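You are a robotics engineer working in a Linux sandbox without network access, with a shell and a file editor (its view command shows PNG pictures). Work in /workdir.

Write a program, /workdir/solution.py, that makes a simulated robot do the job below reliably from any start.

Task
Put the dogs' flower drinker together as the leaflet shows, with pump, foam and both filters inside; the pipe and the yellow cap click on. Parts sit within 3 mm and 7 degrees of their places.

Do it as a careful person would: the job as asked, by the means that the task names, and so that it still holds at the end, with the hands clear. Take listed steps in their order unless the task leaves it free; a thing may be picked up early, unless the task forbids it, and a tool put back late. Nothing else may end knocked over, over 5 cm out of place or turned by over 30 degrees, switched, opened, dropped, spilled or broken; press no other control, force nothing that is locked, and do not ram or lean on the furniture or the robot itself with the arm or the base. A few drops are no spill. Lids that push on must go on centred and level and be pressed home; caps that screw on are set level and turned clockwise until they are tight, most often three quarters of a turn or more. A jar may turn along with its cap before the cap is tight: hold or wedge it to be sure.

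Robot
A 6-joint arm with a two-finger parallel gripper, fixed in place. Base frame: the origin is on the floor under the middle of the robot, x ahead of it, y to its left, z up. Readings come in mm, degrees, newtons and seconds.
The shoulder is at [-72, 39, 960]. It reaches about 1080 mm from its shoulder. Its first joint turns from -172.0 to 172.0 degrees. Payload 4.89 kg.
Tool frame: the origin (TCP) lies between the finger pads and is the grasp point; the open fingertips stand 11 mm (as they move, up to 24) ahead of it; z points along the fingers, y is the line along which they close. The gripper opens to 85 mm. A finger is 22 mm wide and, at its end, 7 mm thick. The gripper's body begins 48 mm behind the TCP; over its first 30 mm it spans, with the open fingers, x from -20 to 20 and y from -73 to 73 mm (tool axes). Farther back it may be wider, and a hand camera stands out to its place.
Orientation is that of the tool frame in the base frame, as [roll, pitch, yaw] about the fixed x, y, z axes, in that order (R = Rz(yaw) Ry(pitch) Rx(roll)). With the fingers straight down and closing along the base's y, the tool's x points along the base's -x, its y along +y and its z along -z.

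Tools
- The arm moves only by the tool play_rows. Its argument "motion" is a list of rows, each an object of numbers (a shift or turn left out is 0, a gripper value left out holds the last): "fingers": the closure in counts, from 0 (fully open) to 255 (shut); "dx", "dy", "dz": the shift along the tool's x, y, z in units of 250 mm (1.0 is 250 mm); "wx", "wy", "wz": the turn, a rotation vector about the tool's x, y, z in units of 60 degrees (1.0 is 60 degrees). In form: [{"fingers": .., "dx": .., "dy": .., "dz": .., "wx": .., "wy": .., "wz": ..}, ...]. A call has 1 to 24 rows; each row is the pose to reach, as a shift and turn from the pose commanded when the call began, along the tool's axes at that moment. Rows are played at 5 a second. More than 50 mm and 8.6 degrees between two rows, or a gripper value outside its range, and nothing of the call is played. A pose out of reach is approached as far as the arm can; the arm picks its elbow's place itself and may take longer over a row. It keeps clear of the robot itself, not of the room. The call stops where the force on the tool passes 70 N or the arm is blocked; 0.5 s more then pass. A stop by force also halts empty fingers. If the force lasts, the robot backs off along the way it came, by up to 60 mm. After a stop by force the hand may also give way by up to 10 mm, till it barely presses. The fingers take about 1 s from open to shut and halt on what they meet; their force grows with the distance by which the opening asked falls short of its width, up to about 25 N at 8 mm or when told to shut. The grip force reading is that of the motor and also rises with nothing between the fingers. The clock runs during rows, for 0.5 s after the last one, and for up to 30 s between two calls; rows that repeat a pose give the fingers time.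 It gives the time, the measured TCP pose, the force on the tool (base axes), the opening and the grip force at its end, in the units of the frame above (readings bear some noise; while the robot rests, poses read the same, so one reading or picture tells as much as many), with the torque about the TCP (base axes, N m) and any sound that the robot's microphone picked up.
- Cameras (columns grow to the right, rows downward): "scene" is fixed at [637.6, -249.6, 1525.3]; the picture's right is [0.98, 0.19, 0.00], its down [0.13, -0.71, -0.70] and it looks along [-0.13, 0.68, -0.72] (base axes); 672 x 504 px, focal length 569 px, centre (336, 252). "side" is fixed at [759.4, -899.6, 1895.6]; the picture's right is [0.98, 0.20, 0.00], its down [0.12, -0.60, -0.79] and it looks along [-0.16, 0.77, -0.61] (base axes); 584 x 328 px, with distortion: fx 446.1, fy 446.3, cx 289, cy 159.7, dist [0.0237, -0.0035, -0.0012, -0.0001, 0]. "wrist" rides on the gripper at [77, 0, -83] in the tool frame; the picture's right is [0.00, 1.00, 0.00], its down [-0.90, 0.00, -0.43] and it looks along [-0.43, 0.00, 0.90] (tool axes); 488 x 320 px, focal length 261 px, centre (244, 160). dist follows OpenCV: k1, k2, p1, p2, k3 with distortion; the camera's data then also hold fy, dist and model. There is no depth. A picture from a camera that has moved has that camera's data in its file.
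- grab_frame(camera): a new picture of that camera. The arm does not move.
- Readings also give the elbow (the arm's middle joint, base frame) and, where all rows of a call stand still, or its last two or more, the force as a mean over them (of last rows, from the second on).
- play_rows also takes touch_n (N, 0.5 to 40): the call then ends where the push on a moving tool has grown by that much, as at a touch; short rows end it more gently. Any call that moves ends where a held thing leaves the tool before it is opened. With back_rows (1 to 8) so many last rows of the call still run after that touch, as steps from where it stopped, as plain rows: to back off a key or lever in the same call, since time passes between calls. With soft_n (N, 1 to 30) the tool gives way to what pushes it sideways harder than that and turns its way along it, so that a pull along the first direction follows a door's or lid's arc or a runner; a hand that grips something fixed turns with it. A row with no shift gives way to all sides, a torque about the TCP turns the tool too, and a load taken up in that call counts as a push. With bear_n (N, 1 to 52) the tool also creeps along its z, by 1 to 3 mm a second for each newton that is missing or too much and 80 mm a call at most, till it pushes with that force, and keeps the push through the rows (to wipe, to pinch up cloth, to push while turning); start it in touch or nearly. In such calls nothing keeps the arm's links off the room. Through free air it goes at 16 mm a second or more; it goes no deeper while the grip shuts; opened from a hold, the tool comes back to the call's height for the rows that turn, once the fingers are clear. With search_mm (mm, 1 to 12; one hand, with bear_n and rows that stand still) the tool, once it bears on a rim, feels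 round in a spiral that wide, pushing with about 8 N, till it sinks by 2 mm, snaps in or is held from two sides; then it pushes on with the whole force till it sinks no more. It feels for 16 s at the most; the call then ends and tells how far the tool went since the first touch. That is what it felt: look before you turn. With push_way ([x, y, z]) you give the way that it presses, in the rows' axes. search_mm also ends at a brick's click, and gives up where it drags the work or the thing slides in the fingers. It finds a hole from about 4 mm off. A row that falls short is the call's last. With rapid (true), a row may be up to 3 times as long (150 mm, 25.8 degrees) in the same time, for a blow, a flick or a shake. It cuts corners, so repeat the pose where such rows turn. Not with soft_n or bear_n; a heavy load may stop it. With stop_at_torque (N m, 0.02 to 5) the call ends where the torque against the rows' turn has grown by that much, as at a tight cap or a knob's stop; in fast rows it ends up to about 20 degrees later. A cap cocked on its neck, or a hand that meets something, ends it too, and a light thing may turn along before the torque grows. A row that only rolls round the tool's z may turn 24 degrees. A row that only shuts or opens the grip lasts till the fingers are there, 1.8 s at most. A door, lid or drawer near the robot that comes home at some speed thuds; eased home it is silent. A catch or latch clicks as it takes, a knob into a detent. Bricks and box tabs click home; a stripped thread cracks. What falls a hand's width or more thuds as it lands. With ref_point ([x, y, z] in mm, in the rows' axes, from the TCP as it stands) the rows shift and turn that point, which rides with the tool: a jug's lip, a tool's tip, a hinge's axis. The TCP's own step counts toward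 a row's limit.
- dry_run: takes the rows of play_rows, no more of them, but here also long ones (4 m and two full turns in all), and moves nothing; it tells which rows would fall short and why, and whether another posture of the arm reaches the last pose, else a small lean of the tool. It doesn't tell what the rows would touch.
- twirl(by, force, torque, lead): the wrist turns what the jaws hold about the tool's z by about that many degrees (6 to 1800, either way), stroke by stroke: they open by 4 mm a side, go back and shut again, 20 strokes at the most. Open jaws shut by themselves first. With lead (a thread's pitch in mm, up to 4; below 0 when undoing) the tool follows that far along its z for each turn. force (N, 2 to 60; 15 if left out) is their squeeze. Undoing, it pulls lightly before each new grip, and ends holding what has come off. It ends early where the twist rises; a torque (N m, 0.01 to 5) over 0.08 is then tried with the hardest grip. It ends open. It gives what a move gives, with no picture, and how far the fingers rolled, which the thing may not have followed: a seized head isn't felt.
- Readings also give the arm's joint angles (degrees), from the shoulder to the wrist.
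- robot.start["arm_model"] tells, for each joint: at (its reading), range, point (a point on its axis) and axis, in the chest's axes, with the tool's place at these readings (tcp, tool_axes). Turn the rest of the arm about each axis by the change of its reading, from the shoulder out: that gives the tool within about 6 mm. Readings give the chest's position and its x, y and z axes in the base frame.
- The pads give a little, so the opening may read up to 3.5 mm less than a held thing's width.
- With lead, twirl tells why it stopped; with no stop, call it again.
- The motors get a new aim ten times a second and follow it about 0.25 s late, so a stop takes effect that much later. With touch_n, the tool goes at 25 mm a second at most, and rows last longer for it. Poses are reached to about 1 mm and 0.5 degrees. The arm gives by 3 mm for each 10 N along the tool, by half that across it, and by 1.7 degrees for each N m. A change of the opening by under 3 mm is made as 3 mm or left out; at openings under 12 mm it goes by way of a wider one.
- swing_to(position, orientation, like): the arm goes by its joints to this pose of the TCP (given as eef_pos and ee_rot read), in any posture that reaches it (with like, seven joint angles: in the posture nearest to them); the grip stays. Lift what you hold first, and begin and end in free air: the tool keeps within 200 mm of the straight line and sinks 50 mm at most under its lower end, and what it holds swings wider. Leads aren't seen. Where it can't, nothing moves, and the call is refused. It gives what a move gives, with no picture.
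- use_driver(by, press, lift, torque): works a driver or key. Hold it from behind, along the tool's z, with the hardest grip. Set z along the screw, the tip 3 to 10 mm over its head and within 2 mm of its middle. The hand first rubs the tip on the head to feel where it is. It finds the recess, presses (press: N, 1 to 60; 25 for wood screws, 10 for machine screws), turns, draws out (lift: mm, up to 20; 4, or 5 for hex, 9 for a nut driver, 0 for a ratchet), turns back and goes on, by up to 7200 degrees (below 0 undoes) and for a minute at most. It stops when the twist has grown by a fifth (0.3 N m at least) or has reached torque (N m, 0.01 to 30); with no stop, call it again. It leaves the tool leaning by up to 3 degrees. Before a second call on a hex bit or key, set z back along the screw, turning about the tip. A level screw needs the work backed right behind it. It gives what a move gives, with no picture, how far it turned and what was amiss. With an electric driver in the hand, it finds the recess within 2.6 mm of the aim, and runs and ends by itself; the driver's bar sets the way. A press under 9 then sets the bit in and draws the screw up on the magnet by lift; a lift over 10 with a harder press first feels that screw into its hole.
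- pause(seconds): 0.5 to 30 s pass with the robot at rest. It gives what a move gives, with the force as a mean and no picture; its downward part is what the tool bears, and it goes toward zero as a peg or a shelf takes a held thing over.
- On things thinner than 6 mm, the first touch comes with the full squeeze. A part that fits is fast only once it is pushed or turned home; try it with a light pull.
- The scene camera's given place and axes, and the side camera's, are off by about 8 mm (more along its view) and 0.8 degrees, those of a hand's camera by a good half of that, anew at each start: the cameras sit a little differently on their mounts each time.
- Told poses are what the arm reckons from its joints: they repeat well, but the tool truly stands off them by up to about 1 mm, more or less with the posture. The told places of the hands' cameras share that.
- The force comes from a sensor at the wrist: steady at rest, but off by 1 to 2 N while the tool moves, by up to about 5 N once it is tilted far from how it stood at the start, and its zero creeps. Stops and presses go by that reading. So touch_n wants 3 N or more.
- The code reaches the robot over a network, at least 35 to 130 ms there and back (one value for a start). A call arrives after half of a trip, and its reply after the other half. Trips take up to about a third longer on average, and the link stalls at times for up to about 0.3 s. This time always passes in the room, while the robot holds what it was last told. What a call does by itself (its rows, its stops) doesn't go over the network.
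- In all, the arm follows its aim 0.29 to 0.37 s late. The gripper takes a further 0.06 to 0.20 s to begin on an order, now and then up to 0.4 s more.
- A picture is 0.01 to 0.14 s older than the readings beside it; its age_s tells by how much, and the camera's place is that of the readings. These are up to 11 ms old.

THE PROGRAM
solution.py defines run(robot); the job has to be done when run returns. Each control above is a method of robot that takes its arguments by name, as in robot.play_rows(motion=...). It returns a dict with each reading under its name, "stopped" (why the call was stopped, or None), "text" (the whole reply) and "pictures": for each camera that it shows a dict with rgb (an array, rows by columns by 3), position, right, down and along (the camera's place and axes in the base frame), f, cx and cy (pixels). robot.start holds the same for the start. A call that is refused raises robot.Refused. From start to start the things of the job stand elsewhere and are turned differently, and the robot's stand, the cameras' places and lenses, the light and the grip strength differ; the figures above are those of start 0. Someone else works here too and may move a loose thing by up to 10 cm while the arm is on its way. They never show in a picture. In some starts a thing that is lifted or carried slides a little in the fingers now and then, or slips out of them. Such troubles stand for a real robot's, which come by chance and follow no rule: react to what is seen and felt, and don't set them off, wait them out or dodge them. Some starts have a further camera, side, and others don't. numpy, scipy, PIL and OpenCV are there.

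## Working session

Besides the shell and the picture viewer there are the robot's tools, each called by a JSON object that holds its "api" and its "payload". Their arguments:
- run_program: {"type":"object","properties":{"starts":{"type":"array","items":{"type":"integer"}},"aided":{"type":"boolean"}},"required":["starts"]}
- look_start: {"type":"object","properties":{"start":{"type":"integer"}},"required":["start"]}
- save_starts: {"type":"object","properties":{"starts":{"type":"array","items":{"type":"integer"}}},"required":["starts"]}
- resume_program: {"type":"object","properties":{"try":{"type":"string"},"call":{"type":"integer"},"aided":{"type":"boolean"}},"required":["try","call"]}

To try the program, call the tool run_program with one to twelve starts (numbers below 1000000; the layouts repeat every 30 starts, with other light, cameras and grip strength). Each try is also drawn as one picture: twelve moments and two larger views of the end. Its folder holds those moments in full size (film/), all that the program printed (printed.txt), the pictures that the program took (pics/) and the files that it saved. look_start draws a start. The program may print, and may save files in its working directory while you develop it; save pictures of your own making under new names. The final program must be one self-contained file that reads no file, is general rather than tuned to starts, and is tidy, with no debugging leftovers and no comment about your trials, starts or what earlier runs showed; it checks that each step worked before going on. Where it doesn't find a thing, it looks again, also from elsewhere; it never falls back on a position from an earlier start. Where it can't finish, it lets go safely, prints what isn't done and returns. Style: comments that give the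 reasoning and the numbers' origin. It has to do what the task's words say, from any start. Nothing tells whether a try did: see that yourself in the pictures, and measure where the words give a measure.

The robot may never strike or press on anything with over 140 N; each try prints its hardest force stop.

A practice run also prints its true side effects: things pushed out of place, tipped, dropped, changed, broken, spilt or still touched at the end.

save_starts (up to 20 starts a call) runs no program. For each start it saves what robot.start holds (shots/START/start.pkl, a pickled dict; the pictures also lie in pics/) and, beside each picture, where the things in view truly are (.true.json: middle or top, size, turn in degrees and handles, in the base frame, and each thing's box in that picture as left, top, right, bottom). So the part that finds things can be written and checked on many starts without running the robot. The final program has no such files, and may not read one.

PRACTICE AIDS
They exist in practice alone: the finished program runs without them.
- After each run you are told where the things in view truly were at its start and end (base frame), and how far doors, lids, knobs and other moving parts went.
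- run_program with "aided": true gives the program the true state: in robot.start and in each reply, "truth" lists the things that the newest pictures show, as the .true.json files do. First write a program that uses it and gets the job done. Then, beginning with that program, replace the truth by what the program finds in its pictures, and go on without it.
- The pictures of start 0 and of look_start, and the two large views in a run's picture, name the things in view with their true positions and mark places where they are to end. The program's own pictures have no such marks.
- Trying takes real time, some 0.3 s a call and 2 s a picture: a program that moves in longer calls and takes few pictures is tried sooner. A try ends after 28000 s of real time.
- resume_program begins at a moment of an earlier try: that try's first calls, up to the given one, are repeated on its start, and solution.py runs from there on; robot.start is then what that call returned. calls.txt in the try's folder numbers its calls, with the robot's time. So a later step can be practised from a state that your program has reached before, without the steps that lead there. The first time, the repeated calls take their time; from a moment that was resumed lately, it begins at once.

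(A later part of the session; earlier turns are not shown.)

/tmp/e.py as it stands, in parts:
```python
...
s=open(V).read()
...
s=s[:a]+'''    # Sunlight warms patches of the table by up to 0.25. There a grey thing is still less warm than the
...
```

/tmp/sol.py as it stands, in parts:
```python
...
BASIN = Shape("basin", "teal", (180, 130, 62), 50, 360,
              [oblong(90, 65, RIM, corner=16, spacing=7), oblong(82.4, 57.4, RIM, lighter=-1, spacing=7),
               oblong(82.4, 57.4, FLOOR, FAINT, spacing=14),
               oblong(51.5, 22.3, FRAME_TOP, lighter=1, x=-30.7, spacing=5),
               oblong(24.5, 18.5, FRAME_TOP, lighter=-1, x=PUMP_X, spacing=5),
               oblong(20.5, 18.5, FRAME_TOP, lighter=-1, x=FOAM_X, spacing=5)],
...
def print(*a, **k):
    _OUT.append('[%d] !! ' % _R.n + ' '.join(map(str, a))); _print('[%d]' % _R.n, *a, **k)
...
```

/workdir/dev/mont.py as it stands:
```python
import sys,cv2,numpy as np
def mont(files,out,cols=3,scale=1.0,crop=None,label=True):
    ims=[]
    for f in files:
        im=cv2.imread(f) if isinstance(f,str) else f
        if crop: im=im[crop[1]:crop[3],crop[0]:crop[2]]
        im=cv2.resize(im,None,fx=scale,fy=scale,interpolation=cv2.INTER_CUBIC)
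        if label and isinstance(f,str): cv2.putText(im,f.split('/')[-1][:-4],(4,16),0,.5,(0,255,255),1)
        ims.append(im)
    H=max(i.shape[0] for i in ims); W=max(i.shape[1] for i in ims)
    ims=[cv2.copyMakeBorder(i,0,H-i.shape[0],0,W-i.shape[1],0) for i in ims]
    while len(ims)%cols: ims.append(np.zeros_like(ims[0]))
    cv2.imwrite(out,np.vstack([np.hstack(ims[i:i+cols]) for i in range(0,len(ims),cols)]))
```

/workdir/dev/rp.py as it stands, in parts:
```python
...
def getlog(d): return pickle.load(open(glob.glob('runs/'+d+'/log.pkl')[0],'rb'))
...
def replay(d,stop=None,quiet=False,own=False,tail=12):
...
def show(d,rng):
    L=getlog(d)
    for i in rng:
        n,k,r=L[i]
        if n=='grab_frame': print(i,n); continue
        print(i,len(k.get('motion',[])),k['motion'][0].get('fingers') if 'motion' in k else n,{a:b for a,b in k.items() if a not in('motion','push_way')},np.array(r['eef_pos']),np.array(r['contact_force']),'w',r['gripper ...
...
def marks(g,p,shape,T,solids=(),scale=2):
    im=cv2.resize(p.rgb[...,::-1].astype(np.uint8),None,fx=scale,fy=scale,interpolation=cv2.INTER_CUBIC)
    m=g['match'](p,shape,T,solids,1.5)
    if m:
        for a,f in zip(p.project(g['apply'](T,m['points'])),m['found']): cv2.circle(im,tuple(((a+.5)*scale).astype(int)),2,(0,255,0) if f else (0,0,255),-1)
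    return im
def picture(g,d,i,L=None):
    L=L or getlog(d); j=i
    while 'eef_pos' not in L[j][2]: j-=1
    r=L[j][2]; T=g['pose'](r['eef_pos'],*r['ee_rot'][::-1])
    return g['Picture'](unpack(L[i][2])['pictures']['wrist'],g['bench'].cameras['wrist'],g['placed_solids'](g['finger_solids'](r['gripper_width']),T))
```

{"api": "run_program", "payload": {"starts": [96,97,98,99,100,101,102,103,104,105,106,107], "aided": true}}

```text
start 96: the program ran to its end; ended at 391 s after 203 calls; force stops 0; side effects: none; picture: runs/042_start96/film.png
truly, at the start (base frame, mm): drinker basin middle [613.0, 483.0, 771.0], turned -37.0 degrees; drinker pump middle [285.0, 622.0, 764.0], turned 67.0 degrees; filter foam middle [358.0, 540.0, 759.0], turned 50.0 degrees; filter pan middle [457.0, 680.0, 760.0], turned 122.0 degrees; charcoal filter middle [641.0, 270.0, 751.0], turned -80.0 degrees; charcoal filter middle [705.0, 219.0, 751.0], turned -53.0 degrees; drinking deck middle [858.0, 307.0, 755.0], turned -53.0 degrees; daisy ring middle [744.0, 143.0, 751.0], turned -115.0 degrees; riser pipe middle [416.0, 569.0, 753.0], turned 126.0 degrees; spout cap middle [743.0, 305.0, 752.0], turned -123.0 degrees; drinker parts tray middle [414.0, 654.0, 748.0], turned -45.0 degrees
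truly, at the end (base frame, mm): drinker basin middle [612.0, 483.0, 771.0], turned -37.0 degrees; drinker pump middle [606.0, 487.0, 768.0], turned -37.0 degrees; filter foam middle [567.0, 517.0, 763.0], turned -37.0 degrees; filter pan middle [612.0, 482.0, 810.0], turned 143.0 degrees; charcoal filter middle [652.0, 452.0, 806.0], turned 143.0 degrees; charcoal filter middle [572.0, 511.0, 806.0], turned -36.0 degrees; drinking deck middle [612.0, 481.0, 825.0], turned -37.0 degrees; daisy ring middle [612.0, 481.0, 843.0], turned -79.0 degrees; riser pipe middle [612.0, 482.0, 818.0], turned -163.0 degrees; spout cap middle [612.0, 482.0, 859.0], turned -105.0 degrees; drinker leaflet middle [847.0, 649.0, 873.0], turned -43.0 degrees; drinker parts tray middle [414.0, 654.0, 748.0], turned -45.0 degrees; drinker parts tray middle [798.0, 262.0, 746.0], turned -53.0 degrees
[203] The drinker is put together.
[203] cpu 66 calls 203

start 97: the program ran to its end; ended at 413 s after 213 calls; force stops 0; side effects: none; picture: runs/042_start97/film.png
truly, at the start (base frame, mm): drinker basin middle [572.0, 409.0, 771.0], turned 17.0 degrees; drinker pump middle [245.0, 572.0, 764.0], turned -128.0 degrees; filter foam middle [313.0, 432.0, 759.0], turned -27.0 degrees; filter pan middle [385.0, 626.0, 760.0], turned -45.0 degrees; charcoal filter middle [649.0, 227.0, 751.0], turned 41.0 degrees; charcoal filter middle [642.0, 147.0, 751.0], turned -45.0 degrees; drinking deck middle [782.0, 254.0, 755.0], turned -45.0 degrees; daisy ring middle [750.0, 116.0, 751.0], turned -45.0 degrees; riser pipe middle [392.0, 492.0, 753.0], turned -10.0 degrees; spout cap middle [667.0, 91.0, 752.0], turned -136.0 degrees; drinker parts tray middle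 [729.0, 201.0, 746.0], turned -45.0 degrees
truly, at the end (base frame, mm): drinker basin middle [572.0, 410.0, 771.0], turned 17.0 degrees; drinker pump middle [565.0, 408.0, 768.0], turned 18.0 degrees; filter foam middle [518.0, 393.0, 763.0], turned 17.0 degrees; filter pan middle [572.0, 410.0, 810.0], turned 17.0 degrees; charcoal filter middle [524.0, 396.0, 806.0], turned 17.0 degrees; charcoal filter middle [620.0, 424.0, 806.0], turned 17.0 degrees; drinking deck middle [572.0, 410.0, 825.0], turned 17.0 degrees; daisy ring middle [573.0, 410.0, 843.0], turned -28.0 degrees; riser pipe middle [573.0, 410.0, 818.0], turned -138.0 degrees; spout cap middle [573.0, 410.0, 859.0], turned -109.0 degrees; drinker leaflet middle [703.0, 658.0, 873.0], turned -52.0 degrees; drinker parts tray middle [729.0, 201.0, 746.0], turned -45.0 degrees; drinker parts tray middle [343.0, 583.0, 748.0], turned -45.0 degrees
[213] The drinker is put together.
[213] cpu 48 calls 213

start 98: the program ran to its end; ended at 430 s after 224 calls; force stops 0; side effects: none; picture: runs/042_start98/film.png
truly, at the start (base frame, mm): drinker basin middle [567.0, 489.0, 771.0], turned -170.0 degrees; drinker pump middle [295.0, 683.0, 764.0], turned 85.0 degrees; filter foam middle [315.0, 596.0, 759.0], turned 46.0 degrees; filter pan middle [410.0, 779.0, 760.0], turned 145.0 degrees; charcoal filter middle [703.0, 303.0, 751.0], turned 169.0 degrees; charcoal filter middle [663.0, 227.0, 751.0], turned 64.0 degrees; drinking deck middle [824.0, 350.0, 755.0], turned -43.0 degrees; daisy ring middle [786.0, 212.0, 751.0], turned -26.0 degrees; riser pipe middle [429.0, 584.0, 753.0], turned -141.0 degrees; spout cap middle [637.0, 333.0, 752.0], turned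 -131.0 degrees; drinker parts tray middle [772.0, 296.0, 746.0], turned -43.0 degrees; drinker parts tray middle [378.0, 708.0, 748.0], turned -34.0 degrees
truly, at the end (base frame, mm): drinker basin middle [567.0, 489.0, 771.0], turned -170.0 degrees; drinker pump middle [575.0, 490.0, 768.0], turned -170.0 degrees; filter foam middle [623.0, 499.0, 763.0], turned 10.0 degrees; filter pan middle [567.0, 489.0, 810.0], turned -170.0 degrees; charcoal filter middle [616.0, 497.0, 806.0], turned -170.0 degrees; charcoal filter middle [517.0, 480.0, 806.0], turned 10.0 degrees; drinking deck middle [567.0, 489.0, 825.0], turned 9.0 degrees; daisy ring middle [567.0, 489.0, 843.0], turned 10.0 degrees; riser pipe middle [567.0, 489.0, 818.0], turned -164.0 degrees; spout cap middle [567.0, 489.0, 859.0], turned -51.0 degrees; drinker leaflet middle [799.0, 725.0, 873.0], turned -49.0 degrees; drinker parts tray middle [772.0, 296.0, 746.0], turned -43.0 degrees; drinker parts tray middle [378.0, 708.0, 748.0], turned -34.0 degrees
[43] Trying again: the pump has moved.
[224] The drinker is put together.
[224] cpu 62 calls 224

start 99: the program ran to its end; ended at 423 s after 225 calls; force stops 0; side effects: none; picture: runs/042_start99/film.png
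truly, at the start (base frame, mm): drinker basin middle [567.0, 423.0, 771.0], turned -171.0 degrees; drinker pump middle [259.0, 584.0, 764.0], turned -25.0 degrees; filter foam middle [330.0, 494.0, 759.0], turned 137.0 degrees; filter pan middle [368.0, 629.0, 760.0], turned -39.0 degrees; charcoal filter middle [618.0, 193.0, 751.0], turned -50.0 degrees; charcoal filter middle [711.0, 189.0, 751.0], turned -158.0 degrees; drinking deck middle [813.0, 232.0, 755.0], turned -50.0 degrees; daisy ring middle [652.0, 128.0, 751.0], turned 142.0 degrees; riser pipe middle [371.0, 441.0, 753.0], turned 54.0 degrees; spout cap middle [747.0, 86.0, 752.0], turned -66.0 degrees; drinker parts tray middle [755.0, 184.0, 746.0], turned -50.0 degrees
truly, at the end (base frame, mm): drinker basin middle [567.0, 423.0, 771.0], turned -171.0 degrees; drinker pump middle [575.0, 423.0, 768.0], turned -170.0 degrees; filter foam middle [624.0, 431.0, 763.0], turned 9.0 degrees; filter pan middle [567.0, 422.0, 810.0], turned 9.0 degrees; charcoal filter middle [616.0, 431.0, 806.0], turned 9.0 degrees; charcoal filter middle [517.0, 414.0, 806.0], turned -171.0 degrees; drinking deck middle [566.0, 422.0, 825.0], turned 9.0 degrees; daisy ring middle [567.0, 422.0, 843.0], turned 144.0 degrees; riser pipe middle [567.0, 422.0, 818.0], turned -164.0 degrees; spout cap middle [567.0, 422.0, 859.0], turned -37.0 degrees; drinker leaflet middle [736.0, 600.0, 873.0], turned -45.0 degrees; drinker parts tray middle [330.0, 582.0, 748.0], turned -39.0 degrees; drinker parts tray middle [755.0, 184.0, 746.0], turned -50.0 degrees
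[187] Trying again: the daisy does not sit right.
[225] The drinker is put together.
[225] cpu 61 calls 225

start 100: the program ran to its end; ended at 383 s after 200 calls; force stops 0; side effects: none; picture: runs/042_start100/film.png
truly, at the start (base frame, mm): drinker basin middle [561.0, 425.0, 771.0], turned 29.0 degrees; drinker pump middle [332.0, 526.0, 764.0], turned -32.0 degrees; filter foam middle [315.0, 608.0, 759.0], turned -128.0 degrees; filter pan middle [405.0, 665.0, 760.0], turned -37.0 degrees; charcoal filter middle [680.0, 225.0, 751.0], turned -179.0 degrees; charcoal filter middle [759.0, 190.0, 751.0], turned -70.0 degrees; drinking deck middle [838.0, 268.0, 755.0], turned -49.0 degrees; daisy ring middle [798.0, 133.0, 751.0], turned -49.0 degrees; riser pipe middle [367.0, 578.0, 753.0], turned 154.0 degrees; spout cap middle [754.0, 352.0, 752.0], turned 87.0 degrees; drinker parts tray middle [782.0, 219.0, 746.0], turned -49.0 degrees
truly, at the end (base frame, mm): drinker basin middle [561.0, 425.0, 771.0], turned 29.0 degrees; drinker pump middle [555.0, 422.0, 768.0], turned 30.0 degrees; filter foam middle [511.0, 397.0, 763.0], turned -151.0 degrees; filter pan middle [562.0, 426.0, 810.0], turned -151.0 degrees; charcoal filter middle [605.0, 450.0, 806.0], turned -151.0 degrees; charcoal filter middle [518.0, 402.0, 806.0], turned 31.0 degrees; drinking deck middle [562.0, 426.0, 825.0], turned 29.0 degrees; daisy ring middle [562.0, 426.0, 843.0], turned -17.0 degrees; riser pipe middle [562.0, 426.0, 818.0], turned -155.0 degrees; spout cap middle [562.0, 426.0, 859.0], turned 178.0 degrees; drinker leaflet middle [798.0, 632.0, 873.0], turned -51.0 degrees; drinker parts tray middle [369.0, 617.0, 748.0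], turned -37.0 degrees; drinker parts tray middle [782.0, 219.0, 746.0], turned -49.0 degrees
[200] The drinker is put together.
[200] cpu 58 calls 200

start 101: the program ran to its end; ended at 459 s after 227 calls; force stops 0; side effects: none; picture: runs/042_start101/film.png
truly, at the start (base frame, mm): drinker basin middle [648.0, 383.0, 771.0], turned -121.0 degrees; drinker pump middle [351.0, 532.0, 764.0], turned -177.0 degrees; filter foam middle [409.0, 485.0, 759.0], turned 167.0 degrees; filter pan middle [466.0, 597.0, 760.0], turned -36.0 degrees; charcoal filter middle [730.0, 212.0, 751.0], turned 83.0 degrees; charcoal filter middle [745.0, 121.0, 751.0], turned -52.0 degrees; drinking deck middle [896.0, 211.0, 755.0], turned -52.0 degrees; daisy ring middle [849.0, 78.0, 751.0], turned -52.0 degrees; riser pipe middle [510.0, 457.0, 753.0], turned 63.0 degrees; spout cap middle [801.0, 142.0, 752.0], turned 76.0 degrees; drinker parts tray middle [431.0, 549.0, 748.0], turned -36.0 degrees; teal t-shirt middle [238.0, 799.0, 786.0], its own corners (two of the hem, then the upper outer ends) [[278.0, 699.0, 742.0], [268.0, 735.0, 741.0], [335.0, 759.0, 770.0], [325.0, 749.0, 744.0]], the middle of its top edge [212.0, 856.0, 819.0], 13% lying open
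truly, at the end (base frame, mm): drinker basin middle [648.0, 383.0, 771.0], turned -121.0 degrees; drinker pump middle [653.0, 390.0, 768.0], turned -121.0 degrees; filter foam middle [677.0, 432.0, 763.0], turned 59.0 degrees; filter pan middle [649.0, 384.0, 810.0], turned -121.0 degrees; charcoal filter middle [675.0, 426.0, 806.0], turned 59.0 degrees; charcoal filter middle [623.0, 340.0, 806.0], turned 59.0 degrees; drinking deck middle [650.0, 384.0, 825.0], turned 60.0 degrees; daisy ring middle [649.0, 383.0, 843.0], turned -31.0 degrees; riser pipe middle [649.0, 383.0, 819.0], turned -176.0 degrees; spout cap middle [649.0, 383.0, 859.0], turned 87.0 degrees; drinker leaflet middle [787.0, 663.0, 873.0], turned -40.0 degrees; drinker parts tray middle [431.0, 549.0, 748.0], turned -36.0 degrees; drinker parts tray middle [838.0, 165.0, 746.0], turned -52.0 degrees
[27] Trying again: the fingers got no good hold of the foam.
[227] The drinker is put together.
[227] cpu 60 calls 227

start 102: the program ran to its end; ended at 470 s after 236 calls; force stops 0; side effects: none; picture: runs/042_start102/film.png
truly, at the start (base frame, mm): drinker basin middle [694.0, 468.0, 771.0], turned 136.0 degrees; drinker pump middle [323.0, 612.0, 764.0], turned -50.0 degrees; filter foam middle [349.0, 543.0, 759.0], turned -139.0 degrees; filter pan middle [513.0, 608.0, 760.0], turned -149.0 degrees; charcoal filter middle [762.0, 274.0, 751.0], turned -94.0 degrees; charcoal filter middle [805.0, 192.0, 751.0], turned 137.0 degrees; drinking deck middle [918.0, 272.0, 755.0], turned -50.0 degrees; daisy ring middle [875.0, 137.0, 751.0], turned -50.0 degrees; riser pipe middle [424.0, 457.0, 753.0], turned -164.0 degrees; spout cap middle [751.0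, 147.0, 752.0], turned 98.0 degrees
truly, at the end (base frame, mm): drinker basin middle [694.0, 468.0, 771.0], turned 136.0 degrees; drinker pump middle [700.0, 463.0, 768.0], turned 136.0 degrees; filter foam middle [735.0, 428.0, 763.0], turned 136.0 degrees; filter pan middle [695.0, 468.0, 810.0], turned 136.0 degrees; charcoal filter middle [659.0, 503.0, 806.0], turned 135.0 degrees; charcoal filter middle [731.0, 434.0, 806.0], turned 137.0 degrees; drinking deck middle [696.0, 468.0, 825.0], turned -44.0 degrees; daisy ring middle [695.0, 468.0, 843.0], turned -45.0 degrees; riser pipe middle [695.0, 468.0, 818.0], turned -119.0 degrees; spout cap middle [695.0, 468.0, 859.0], turned 107.0 degrees; drinker leaflet middle [861.0, 646.0, 873.0], turned -43.0 degrees; drinker parts tray middle [860.0, 224.0, 746.0], turned -50.0 degrees; drinker parts tray middle [442.0, 611.0, 748.0], turned -50.0 degrees
[47] Trying again: a move was stopped in row 3: the held thing left the tool; the commanded pose is now the measured one.
[236] The drinker is put together.
[236] cpu 78 calls 236

start 103: the program ran to its end; ended at 476 s after 209 calls; force stops 0; side effects: none; picture: runs/042_start103/film.png
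truly, at the start (base frame, mm): drinker basin middle [713.0, 461.0, 771.0], turned 36.0 degrees; drinker pump middle [355.0, 634.0, 764.0], turned -9.0 degrees; filter foam middle [441.0, 512.0, 759.0], turned -23.0 degrees; filter pan middle [498.0, 720.0, 760.0], turned 21.0 degrees; charcoal filter middle [857.0, 118.0, 751.0], turned -56.0 degrees; charcoal filter middle [786.0, 221.0, 751.0], turned -81.0 degrees; drinking deck middle [924.0, 318.0, 755.0], turned -43.0 degrees; daisy ring middle [896.0, 179.0, 751.0], turned -43.0 degrees; riser pipe middle [616.0, 623.0, 753.0], turned -155.0 degrees; spout cap middle [824.0, 278.0, 752.0], turned 10.0 degrees
truly, at the end (base frame, mm): drinker basin middle [712.0, 460.0, 771.0], turned 36.0 degrees; drinker pump middle [706.0, 455.0, 768.0], turned 36.0 degrees; filter foam middle [665.0, 426.0, 763.0], turned 36.0 degrees; filter pan middle [712.0, 460.0, 810.0], turned 36.0 degrees; charcoal filter middle [752.0, 489.0, 806.0], turned 36.0 degrees; charcoal filter middle [672.0, 431.0, 806.0], turned -145.0 degrees; drinking deck middle [712.0, 460.0, 825.0], turned 36.0 degrees; daisy ring middle [712.0, 460.0, 843.0], turned -54.0 degrees; riser pipe middle [712.0, 460.0, 818.0], turned -164.0 degrees; spout cap middle [712.0, 460.0, 859.0], turned 26.0 degrees; drinker parts tray middle [873.0, 264.0, 746.0], turned -43.0 degrees; drinker leaflet middle [895.0, 698.0, 873.0], turned -50.0 degrees; drinker parts tray middle [479.0, 663.0, 748.0], turned -52.0 degrees
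[209] The drinker is put together.
[209] cpu 103 calls 209

start 104: the program ran to its end; ended at 359 s after 198 calls; force stops 0; side effects: none; picture: runs/042_start104/film.png
truly, at the start (base frame, mm): drinker basin middle [590.0, 353.0, 771.0], turned 44.0 degrees; drinker pump middle [355.0, 462.0, 764.0], turned 138.0 degrees; filter foam middle [288.0, 536.0, 759.0], turned 134.0 degrees; filter pan middle [423.0, 653.0, 760.0], turned -48.0 degrees; charcoal filter middle [651.0, 203.0, 751.0], turned -27.0 degrees; charcoal filter middle [697.0, 141.0, 751.0], turned -40.0 degrees; drinking deck middle [826.0, 262.0, 755.0], turned -40.0 degrees; daisy ring middle [808.0, 121.0, 751.0], turned -40.0 degrees; riser pipe middle [388.0, 517.0, 753.0], turned -17.0 degrees; spout cap middle [772.0, 74.0, 752.0], turned 178.0 degrees
truly, at the end (base frame, mm): drinker basin middle [590.0, 353.0, 771.0], turned 44.0 degrees; drinker pump middle [585.0, 348.0, 768.0], turned 43.0 degrees; filter foam middle [548.0, 313.0, 763.0], turned 44.0 degrees; filter pan middle [591.0, 353.0, 810.0], turned -136.0 degrees; charcoal filter middle [627.0, 386.0, 806.0], turned 44.0 degrees; charcoal filter middle [555.0, 318.0, 806.0], turned 43.0 degrees; drinking deck middle [591.0, 353.0, 825.0], turned 43.0 degrees; daisy ring middle [591.0, 353.0, 843.0], turned -47.0 degrees; riser pipe middle [591.0, 353.0, 818.0], turned -131.0 degrees; spout cap middle [591.0, 353.0, 859.0], turned -158.0 degrees; drinker parts tray middle [779.0, 204.0, 746.0], turned -40.0 degrees; drinker leaflet middle [848.0, 585.0, 873.0], turned -56.0 degrees; drinker parts tray middle [379.0, 613.0, 748.0], turned -48.0 degrees
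[198] The drinker is put together.
[198] cpu 50 calls 198

start 105: the program ran to its end; ended at 375 s after 199 calls; force stops 0; side effects: none; picture: runs/042_start105/film.png
truly, at the start (base frame, mm): drinker basin middle [619.0, 526.0, 771.0], turned -75.0 degrees; drinker pump middle [251.0, 688.0, 764.0], turned -45.0 degrees; filter foam middle [293.0, 641.0, 759.0], turned -24.0 degrees; filter pan middle [421.0, 682.0, 760.0], turned 142.0 degrees; charcoal filter middle [665.0, 324.0, 751.0], turned -69.0 degrees; charcoal filter middle [736.0, 296.0, 751.0], turned -20.0 degrees; drinking deck middle [842.0, 364.0, 755.0], turned -46.0 degrees; daisy ring middle [807.0, 227.0, 751.0], turned -46.0 degrees; riser pipe middle [336.0, 600.0, 753.0], turned 10.0 degrees; spout cap middle [732.0, 196.0, 752.0], turned 123.0 degrees; drinker parts tray middle [370.0, 696.0, 748.0], turned -45.0 degrees; teal t-shirt middle [168.0, 941.0, 786.0], its own corners (two of the hem, then the upper outer ends) [[207.0, 840.0, 742.0], [198.0, 876.0, 741.0], [264.0, 900.0, 770.0], [254.0, 891.0, 744.0]], the middle of its top edge [141.0, 997.0, 819.0], 13% lying open
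truly, at the end (base frame, mm): drinker basin middle [620.0, 525.0, 771.0], turned -75.0 degrees; drinker pump middle [619.0, 532.0, 768.0], turned -75.0 degrees; filter foam middle [606.0, 580.0, 763.0], turned -75.0 degrees; filter pan middle [621.0, 525.0, 810.0], turned 105.0 degrees; charcoal filter middle [608.0, 574.0, 806.0], turned -75.0 degrees; charcoal filter middle [634.0, 477.0, 806.0], turned 105.0 degrees; drinking deck middle [621.0, 525.0, 825.0], turned -75.0 degrees; daisy ring middle [621.0, 524.0, 843.0], turned -30.0 degrees; riser pipe middle [621.0, 524.0, 818.0], turned -146.0 degrees; spout cap middle [621.0, 524.0, 859.0], turned 146.0 degrees; drinker leaflet middle [789.0, 728.0, 873.0], turned -43.0 degrees; drinker parts tray middle [788.0, 313.0, 746.0], turned -46.0 degrees; drinker parts tray middle [370.0, 696.0, 748.0], turned -45.0 degrees
[199] The drinker is put together.
[199] cpu 48 calls 199

start 106: the program ran to its end; ended at 442 s after 227 calls; force stops 0; side effects: none; picture: runs/042_start106/film.png
truly, at the start (base frame, mm): drinker basin middle [605.0, 431.0, 771.0], turned 18.0 degrees; drinker pump middle [279.0, 603.0, 764.0], turned 2.0 degrees; filter foam middle [376.0, 587.0, 759.0], turned 79.0 degrees; filter pan middle [420.0, 722.0, 760.0], turned -32.0 degrees; charcoal filter middle [716.0, 294.0, 751.0], turned -55.0 degrees; charcoal filter middle [730.0, 215.0, 751.0], turned -54.0 degrees; drinking deck middle [885.0, 299.0, 755.0], turned -54.0 degrees; daisy ring middle [832.0, 168.0, 751.0], turned -54.0 degrees; riser pipe middle [430.0, 516.0, 753.0], turned 49.0 degrees; spout cap middle [809.0, 249.0, 752.0], turned 31.0 degrees; drinker parts tray middle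 [388.0, 671.0, 748.0], turned -32.0 degrees
truly, at the end (base frame, mm): drinker basin middle [605.0, 431.0, 771.0], turned 18.0 degrees; drinker pump middle [597.0, 429.0, 768.0], turned 18.0 degrees; filter foam middle [549.0, 413.0, 763.0], turned 18.0 degrees; filter pan middle [605.0, 431.0, 810.0], turned 18.0 degrees; charcoal filter middle [652.0, 447.0, 806.0], turned 18.0 degrees; charcoal filter middle [557.0, 416.0, 806.0], turned 19.0 degrees; drinking deck middle [604.0, 431.0, 825.0], turned 17.0 degrees; daisy ring middle [605.0, 432.0, 843.0], turned -71.0 degrees; riser pipe middle [604.0, 431.0, 818.0], turned -124.0 degrees; spout cap middle [604.0, 431.0, 859.0], turned 45.0 degrees; drinker leaflet middle [859.0, 641.0, 873.0], turned -45.0 degrees; drinker parts tray middle [825.0, 255.0, 746.0], turned -54.0 degrees; drinker parts tray middle [388.0, 671.0, 748.0], turned -32.0 degrees
[178] Trying again: the daisy does not lie in the fingers as it should.
[227] The drinker is put together.
[227] cpu 51 calls 227

start 107: the program ran to its end; ended at 626 s after 286 calls; force stops 0; side effects: none; picture: runs/042_start107/film.png
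truly, at the start (base frame, mm): drinker basin middle [673.0, 375.0, 771.0], turned -8.0 degrees; drinker pump middle [413.0, 596.0, 764.0], turned 36.0 degrees; filter foam middle [430.0, 486.0, 759.0], turned 13.0 degrees; filter pan middle [524.0, 629.0, 760.0], turned -47.0 degrees; charcoal filter middle [742.0, 175.0, 751.0], turned -41.0 degrees; charcoal filter middle [821.0, 155.0, 751.0], turned 32.0 degrees; drinking deck middle [928.0, 244.0, 755.0], turned -41.0 degrees; daisy ring middle [906.0, 104.0, 751.0], turned -41.0 degrees; riser pipe middle [596.0, 530.0, 752.0], turned 119.0 degrees; spout cap middle [858.0, 49.0, 752.0], turned -41.0 degrees
truly, at the end (base frame, mm): drinker basin middle [673.0, 375.0, 771.0], turned -8.0 degrees; drinker pump middle [665.0, 376.0, 768.0], turned -8.0 degrees; filter foam middle [616.0, 384.0, 763.0], turned -8.0 degrees; filter pan middle [673.0, 375.0, 810.0], turned -8.0 degrees; charcoal filter middle [722.0, 368.0, 806.0], turned -9.0 degrees; charcoal filter middle [625.0, 383.0, 806.0], turned -8.0 degrees; drinking deck middle [673.0, 375.0, 825.0], turned -8.0 degrees; daisy ring middle [674.0, 375.0, 843.0], turned -54.0 degrees; riser pipe middle [673.0, 375.0, 818.0], turned -160.0 degrees; spout cap middle [673.0, 375.0, 859.0], turned -11.0 degrees; drinker leaflet middle [904.0, 588.0, 873.0], turned -42.0 degrees; drinker parts tray middle [879.0, 188.0, 746.0], turned -41.0 degrees; drinker parts tray middle [480.0, 588.0, 748.0], turned -47.0 degrees
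[72] Trying again: a move was stopped in row 3: the held thing left the tool; the commanded pose is now the measured one.
[165] Trying again: the pan did not go home.
[286] The drinker is put together.
[286] cpu 64 calls 286
```

```bash
cd /workdir; python3 dev/judge.py 042; echo; grep -n "pipe" runs/042_start101/debug.txt | tail -6; echo; grep "daisy" runs/042_start106/debug.txt | tail -14; echo; sed -n '/grip pipe/,/seated pan/p' runs/042_start107/debug.txt | cut -c1-170
```

```text
042_start100 8 foam 0.5/0/0 pump 1.3/1/0 pipe 1.4/0/0 pan 1.4/0/0 filter 1.6/2/0 deck 1.4/0/0 ring 1.4/1/0 cap 1.4/0/0
042_start101 8 foam 0.9/0/0 pump 0.9/0/1 pipe 1.4/0/1 pan 1.4/0/0 filter 0.9/0/0 deck 2.2/1/0 ring 1.0/0/0 cap 1.0/0/1
042_start102 8 foam 0.5/0/0 pump 0.6/0/0 pipe 1.0/0/0 pan 1.0/0/0 filter 1.2/1/0 deck 2.0/0/0 ring 1.0/1/0 cap 1.0/0/0
042_start103 8 foam 0.3/0/0 pump 0.6/0/0 pipe 0.0/0/0 pan 0.0/0/0 filter 0.8/1/0 deck 0.0/0/0 ring 0.0/0/0 cap 0.0/0/0
042_start104 8 foam 0.5/0/0 pump 0.9/1/0 pipe 1.0/0/0 pan 1.0/0/0 filter 1.1/1/0 deck 1.0/1/0 ring 1.0/1/0 cap 1.0/0/0
042_start105 8 foam 1.2/0/0 pump 1.3/0/0 pipe 1.4/0/0 pan 1.0/0/0 filter 1.1/0/0 deck 1.0/0/0 ring 1.4/0/0 cap 1.4/0/0
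042_start106 8 foam 1.1/0/0 pump 0.6/0/0 pipe 1.0/0/0 pan 0.0/0/0 filter 0.6/1/0 deck 1.0/1/0 ring 1.0/1/0 cap 1.0/0/0
042_start107 8 foam 1.0/0/0 pump 0.1/0/0 pipe 0.0/0/0 pan 0.0/0/0 filter 2.0/0/0 deck 0.0/0/0 ring 1.0/1/0 cap 0.0/0/0
042_start96 8 foam 1.3/0/0 pump 0.9/0/0 pipe 1.0/0/0 pan 1.0/0/0 filter 2.2/1/0 deck 2.0/0/0 ring 2.0/3/0 cap 1.0/0/0
042_start97 8 foam 1.2/0/0 pump 0.7/1/0 pipe 1.0/0/0 pan 0.0/0/0 filter 0.7/0/0 deck 0.0/0/0 ring 1.0/0/0 cap 1.0/0/0
042_start98 8 foam 0.8/0/0 pump 0.4/0/0 pipe 0.0/0/0 pan 0.0/0/0 filter 0.6/0/0 deck 0.0/1/0 ring 0.0/0/0 cap 0.0/0/0
042_start99 8 foam 1.0/0/0 pump 1.3/1/0 pipe 1.0/0/0 pan 1.0/0/0 filter 1.2/0/0 deck 1.4/0/0 ring 1.0/0/0 cap 1.0/0/0

52:[84] held slid pipe m0.70 s0.70 c1.21 v0.82 at [648.3 382.4 861.9] err [ 0.3 -0.6 -1.1] tilt 1/0 [-0.1 -1.5  0.   0.1  0.  -0.1] firm 0.70
54:[86] down pipe [-1.2 -0.4 -0.2  0.1  0.  -0. ] 2.3  True
55:[87] push pipe [ 0.4 -0.5  1.5  0.3 -0.8 -0.1] 16.5 
57:[93] seated pipe m0.69 s0.69 c1.30 v1.00 at [646.4 381.7 819.3] err [-0.6 -1.3  0.3] tilt 0/1 [ 1.7 -0.2  1.9 -0.2 -0.9 -0. ]
58:[98] click pipe [-0.2  0.2  1.5  0.2 -0.  -0.3] 2.9 snap
60:[102] seated pipe m0.79 s0.79 c1.32 v1.00 at [646.7 382.1 817.6] err [-0.3 -0.9 -0.4] tilt 0/0 [ 0.7 -0.1  0.1 -0.2 -0.3 -0. ]

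[17] survey daisy m0.99 s0.99 c1.41 v1.00 at [832.8 167.  748.9] err [ 0.8 -1.  -2.1] tilt 0/0
[170] close daisy m1.00 s1.00 c1.10 v1.00 at [831.4 166.9 750.3] err [-0.6 -1.1 -0.7] tilt 0/0
[172] settle daisy m1.00 s1.00 c1.10 v1.00 at [831.4 167.1 750.5] err [-0.6 -0.9 -0.5] tilt 0/0 free 1.00 [ 0.   0.  -0.1  0.  -0.  -0. ] True
[175] grip daisy 57.2 [13.3 -0.  -0. ] [-0.3 -0.1  0.2] 0.0
[178] held slid daisy m0.40 s0.40 c1.10 v0.91 at [602.2 429.4 882.9] err [ 0.2 -0.6 -5.1] tilt 1/0 [-0.4 -0.2 -0.2 -0.  -0.  -0. ] firm 0.40
[178] !! Trying again: the daisy does not lie in the fingers as it should.
[185] close daisy m1.00 s1.00 c1.10 v1.00 at [831.3 167.1 750.5] err [-0.7 -1.9 -0.5] tilt 0/1
[187] settle daisy m1.00 s1.00 c1.10 v1.00 at [831.1 167.4 750.5] err [-0.9 -1.6 -0.5] tilt 0/0 free 1.00 [-0.  -0.   0.  -0.   0.1 -0. ] True
[190] grip daisy 57.2 [50.4  0.   0. ] [ 0.1 -0.2 -0.2] 0.0
[193] held slid daisy m0.91 s0.91 c1.06 v0.98 at [602.8 429.8 883.8] err [-0.2 -1.2 -0.2] tilt 1/0 [ 0.  -0.4  0.  -0.   0.  -0.1] firm 0.91
[195] down daisy [  0.3   0.3 -13.8   0.2   0.2  -0.3] 0.7  True
[197] down daisy [-0.2  0.4  0.8  0.3 -0.3 -1.1] 0.4  True
[202] seated daisy m0.91 s0.91 c1.11 v1.00 at [602.8 430.1 842.9] err [-1.2 -0.9 -0.1] tilt 0/1 [-1.   0.4  0.4  0.5  0.7  2.7]
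[227] seated daisy m0.86 s0.92 c1.11 v0.70 at [603.7 430.3 842.1] err [-1.3 -1.7 -0.9] tilt 0/1 [ 0.   0.4 -0.4  1.5 -0.2  2.2]

[71] grip pipe 19.6 [34.3 -0.2  0. ] [ 0.1 -0.5  0.4] 30.0
[72] >> stopped in row 3: the held thing left the tool; the commande | None
[72] !! Trying again: a move was stopped in row 3: the held thing left the tool; the commanded pose is now the measured one.
[78] search pipe m0.97 s0.97 c1.32 v1.00 at [590.8 526.2 753.3] err [-1.2 -0.8  1.3] tilt 93/93
[80] examine above pipe m0.93 s0.95 c1.26 v1.00 at [591.1 526.2 754. ] err [-0.9 -0.8  2. ] tilt 93/91
[82] examine pipe m0.82 s0.83 c1.30 v1.00 at [591.  526.  752.7] err [-1.  -1.   0.7] tilt 93/92
[82] follow basin m0.27 s0.95 c1.68 v0.21 at [671.7 372.4 770.8] err [-1.3 -2.6 -0.2] tilt 0/0 [-0.2 -2.2  0.  -0.   0.  -0.2]
[84] settle pipe m0.95 s0.95 c1.30 v1.00 at [590.5 526.1 752.5] err [-1.5 -0.9  0.5] tilt 93/93 free 0.85 [ 0.6  0.   0.   0.  -0.5 -0. ] True
[87] grip pipe 19.2 [35.8 -0.2 -0. ] [-0.  -0.1  0.3] 30.0
[95] close pipe m0.95 s0.95 c1.26 v1.00 at [466.6 533.  754. ] err [-0.4 -1.   2. ] tilt 93/92
[97] settle pipe m0.90 s0.90 c1.29 v1.00 at [466.5 533.1 752.5] err [-0.5 -0.9  0.5] tilt 93/93 free 0.95 [-0.6 -0.  -0.1 -0.  -1.9  0. ] True
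[100] grip pipe 13.9 [-57.3 -40.2   0.1] [ 0.4 -0.1 -0.1] 2.6666666666666665
[104] held slid pipe m0.88 s0.89 c1.22 v0.74 at [670.9 374.2 860.8] err [-1.1 -0.8 -0.2] tilt 1/0 [ 0.9  1.  -0.3 -0.2  0.   0.2] firm 0.89
[104] follow basin m0.46 s0.81 c2.30 v0.42 at [668.7 375.  770.8] err [-4.3  0.  -0.2] tilt 0/0 [-3.6 -0.   0.  -0.  -0.   0.2]
[106] down pipe [-7.8  0.4 -5.8 -0.1  0.2  0.1] 2.7  True
[108] down pipe [-6.6  0.3 -6.7  0.  -0.3 -0. ] 2.4  True
[110] down pipe [-1.3 -0.6  0.5  0.  -0.4 -0. ] 4.9  True
[111] push pipe [ 0.2 -0.8  1.7  0.1 -1.4 -0.2] 19.1 snap
[117] follow basin m0.71 s0.71 c1.86 v0.78 at [668.  374.9 770.8] err [-5.  -0.1 -0.2] tilt 0/0 [-0.7 -0.2 -0.  -0.  -0.  -0.2]
[117] seated pipe m0.85 s0.85 c1.25 v1.00 at [669.5 373.4 818.1] err [-3.5 -2.6  0.1] tilt 0/2 [ 2.6 -0.2  0.3  1.6 -1.2 -0. ]
[119] close pan m0.99 s0.99 c1.15 v0.99 at [522.9 628.  760.6] err [-1.1 -1.   0.6] tilt 0/0
[121] settle pan m0.99 s0.99 c1.19 v1.00 at [522.5 627.8 760.3] err [-1.5 -1.2  0.3] tilt 0/0 free 0.97 [-0.   0.   0.1  0.1  0.1  0. ] True
[124] grip pan 30.8 [58.  0.  0.] [-0.  -0.1  0.7] 0
[127] held slid pan m0.91 s0.97 c1.17 v0.70 at [667.1 374.8 887.7] err [-0.9 -1.2  0.7] tilt 0/0 [-0.2  0.7  6.2  0.   0.   0.4] firm 0.42
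[127] follow basin m0.11 s1.00 c2.29 v0.08 at [674.2 373.6 770.8] err [ 1.2 -1.4 -0.2] tilt 0/0 [ 6.4 -0.4 -0.   0.  -0.   0. ]
[129] down pan [ -0.1  -0.3 -56.7   0.1  -0.3  -0. ] -0.4  True
[132] down pan [ -0.4  -1.3 -56.3   0.1  -0.2  -0. ] 0.7  True
[135] down pan [ -1.1  -2.2 -55.6  -0.2   0.    0.2] 1.1  True
[139] held slid pan m0.91 s0.98 c1.17 v0.70 at [668.4 374.8 895. ] err [-0.6 -1.2 -0. ] tilt 2/2 [ 0.   0.4 -0.6  1.2  1.3  0.1] firm 0.87
[139] follow basin m0.11 s0.92 c2.30 v0.09 at [671.7 373.7 770.8] err [-1.3 -1.3 -0.2] tilt 0/0 [ 3.9 -0.6 -0.   0.  -0.  -0. ]
[141] down pan [ -1.    1.3 -64.2   0.1  -0.1  -0.2] 0.1  True
[145] down pan [  1.1   1.7 -63.7   0.1  -0.3   0.1] -1.0  True
[149] down pan [  0.    0.3 -55.6   0.2   0.1   0.2] 1.6  True
[152] down pan [  1.    1.5 -55.5   0.3  -0.4   0.1] 1.4  True
[155] down pan [  0.5   2.9 -55.    0.2  -0.    0.6] 0.4  True
[163] refind basin m0.82 s0.82 c1.66 v0.97 at [672.5 374.7 770.8] err [-0.5 -0.3 -0.2] tilt 0/0
[163] follow basin m0.93 s0.93 c2.05 v0.75 at [672.5 374.6 770.8] err [-0.5 -0.4 -0.2] tilt 0/0 [ 4.5  0.3 -0.   0.  -0.  -0.1]
[165] follow basin m0.85 s0.90 c1.89 v0.71 at [672.3 374.6 770.8] err [-0.7 -0.4 -0.2] tilt 0/0 [-0.2  0.   0.   0.  -0.   0. ]
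[165] !! Trying again: the pan did not go home.
[168] close pan m0.99 s0.99 c1.14 v0.99 at [523.2 626.9 760.3] err [-0.8 -1.1  0.3] tilt 0/0
[170] settle pan m0.99 s0.99 c1.18 v0.97 at [522.5 626.5 760.3] err [-1.5 -1.5  0.3] tilt 0/0 free 0.95 [-0.   0.1 -0.2  0.2  0.   0. ] True
[173] grip pan 31.9 [43.1  0.   0. ] [ 0.1 -0.1 -0.2] 0
[176] held slid pan m0.82 s0.95 c1.14 v0.65 at [672.1 375.3 894.5] err [-0.9 -1.7  0.5] tilt 0/0 [-0.8  0.1 -0.4 -0.   0.  -0. ] firm 0.95
[176] follow basin m0.22 s0.98 c1.28 v0.17 at [672.5 374.  770.8] err [-0.5 -1.  -0.2] tilt 0/0 [ 0.2 -0.6 -0.   0.   0.  -0.1]
[178] down pan [-0.3 -0.  -0.5 -0.1  0.1  0.2] 1.5  True
[183] seated pan m0.95 s0.95 c1.20 v0.89 at [671.6 374.9 810.2] err [-1.4 -1.1  0.2] tilt 0/0 [-0.8  0.2 -0.1  0.1 -0.  -0.3]
```

```bash
cd /workdir; export OMP_NUM_THREADS=1; grep -n "follow\|calibrated" runs/042_start107/debug.txt | head -12 | cut -c1-170; cat > /tmp/f107.py <<'E'
import sys; sys.path[:0]=['dev']
from rp import *
d='042_start107'
g=replay(d,stop=118,quiet=True); L=getlog(d); b=g['bench']; pose=g['pose']; BASIN=g['BASIN']
idx=[i for i in range(103,118) if L[i][0]=='grab_frame']; print(idx)
wrong=b.basin; right=g['shifted'](wrong,(4.4,-0.3,0))
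sol=[s for p in b.parts[1:4] for s in g['placed_solids'](p.shape.solids,right@p.seat)]
rows=[]
for i in idx:
    p=picture(g,d,i,L); r=[]
    for T in (wrong,right):
        s0=g['fit'](BASIN,T,[p],g['LEVEL'],sol,()); s=g['fit'](BASIN,T,[p],g['LEVEL'],sol,(4,3,2,1.5)); s2=g['fit'](BASIN,T,[p],g['ROUGH'],sol,(4,3,2,1.5))
        print(i,'at %.2f'%s0.support,'fit %.2f'%s.support,s.T[:3,3],'rough %.2f'%s2.support,s2.T[:3,3],'%.2f'%s.share)
        r.append(marks(g,p,BASIN,T,sol))
    rows.append(np.hstack(r))
cv2.imwrite('v/f107.png',np.vstack(rows))
E
python3 /tmp/f107.py
```

```text
9:[13] calibrated basin m0.00 s0.00 c0.00 v0.00 at [672.3 374.5 770.8] err [-0.7 -0.5 -0.2] tilt 0/0 [0.99, 0.99, 0.99, 0.96, 0.99, 0.93] [-1.6  2.3 -1.4 -0.3  0.2  0.1]
25:[30] follow basin m0.33 s0.78 c2.04 v0.32 at [673.2 374.3 770.8] err [ 0.2 -0.7 -0.2] tilt 0/0 [ 0.9 -0.1 -0.   0.   0.  -0.1]
28:[42] follow basin m0.87 s0.87 c1.67 v0.77 at [672.4 374.  770.8] err [-0.6 -1.  -0.2] tilt 0/0 [-0.7 -0.4 -0.   0.  -0.   0. ]
35:[53] follow basin m0.66 s0.81 c1.90 v0.61 at [671.9 374.7 770.8] err [-1.1 -0.3 -0.2] tilt 0/0 [-0.6  0.6 -0.   0.  -0.   0.2]
37:[62] follow basin m0.74 s0.81 c1.81 v0.68 at [672.2 374.5 770.8] err [-0.8 -0.5 -0.2] tilt 0/0 [ 0.3 -0.2 -0.   0.  -0.  -0.1]
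48:[82] follow basin m0.27 s0.95 c1.68 v0.21 at [671.7 372.4 770.8] err [-1.3 -2.6 -0.2] tilt 0/0 [-0.2 -2.2  0.  -0.   0.  -0.2]
55:[104] follow basin m0.46 s0.81 c2.30 v0.42 at [668.7 375.  770.8] err [-4.3  0.  -0.2] tilt 0/0 [-3.6 -0.   0.  -0.  -0.   0.2]
60:[117] follow basin m0.71 s0.71 c1.86 v0.78 at [668.  374.9 770.8] err [-5.  -0.1 -0.2] tilt 0/0 [-0.7 -0.2 -0.  -0.  -0.  -0.2]
66:[127] follow basin m0.11 s1.00 c2.29 v0.08 at [674.2 373.6 770.8] err [ 1.2 -1.4 -0.2] tilt 0/0 [ 6.4 -0.4 -0.   0.  -0.   0. ]
71:[139] follow basin m0.11 s0.92 c2.30 v0.09 at [671.7 373.7 770.8] err [-1.3 -1.3 -0.2] tilt 0/0 [ 3.9 -0.6 -0.   0.  -0.  -0. ]
78:[163] follow basin m0.93 s0.93 c2.05 v0.75 at [672.5 374.6 770.8] err [-0.5 -0.4 -0.2] tilt 0/0 [ 4.5  0.3 -0.   0.  -0.  -0.1]
79:[165] follow basin m0.85 s0.90 c1.89 v0.71 at [672.3 374.6 770.8] err [-0.7 -0.4 -0.2] tilt 0/0 [-0.2  0.   0.   0.  -0.   0. ]
[72] Trying again: a move was stopped in row 3: the held thing left the tool; the commanded pose is now the measured one.
-> End('end')
[104, 114, 117]
104 at 0.59 fit 0.79 [668.7 375.  739.8] rough 0.84 [668.8 375.1 739.7] 0.43
104 at 0.56 fit 0.67 [671.3 374.7 739.8] rough 0.87 [672.6 375.3 738.9] 0.44
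114 at 0.75 fit 0.79 [668.9 374.5 739.8] rough 0.82 [668.9 374.7 739.6] 0.46
114 at 0.44 fit 0.78 [671.4 374.2 739.8] rough 0.87 [672.7 375.  738.8] 0.49
117 at 0.64 fit 0.74 [665.3 375.4 739.8] rough 0.73 [665.3 375.2 739.6] 0.83
117 at 0.89 fit 0.88 [672.6 374.3 739.8] rough 0.88 [672.7 374.2 739.5] 0.81
```

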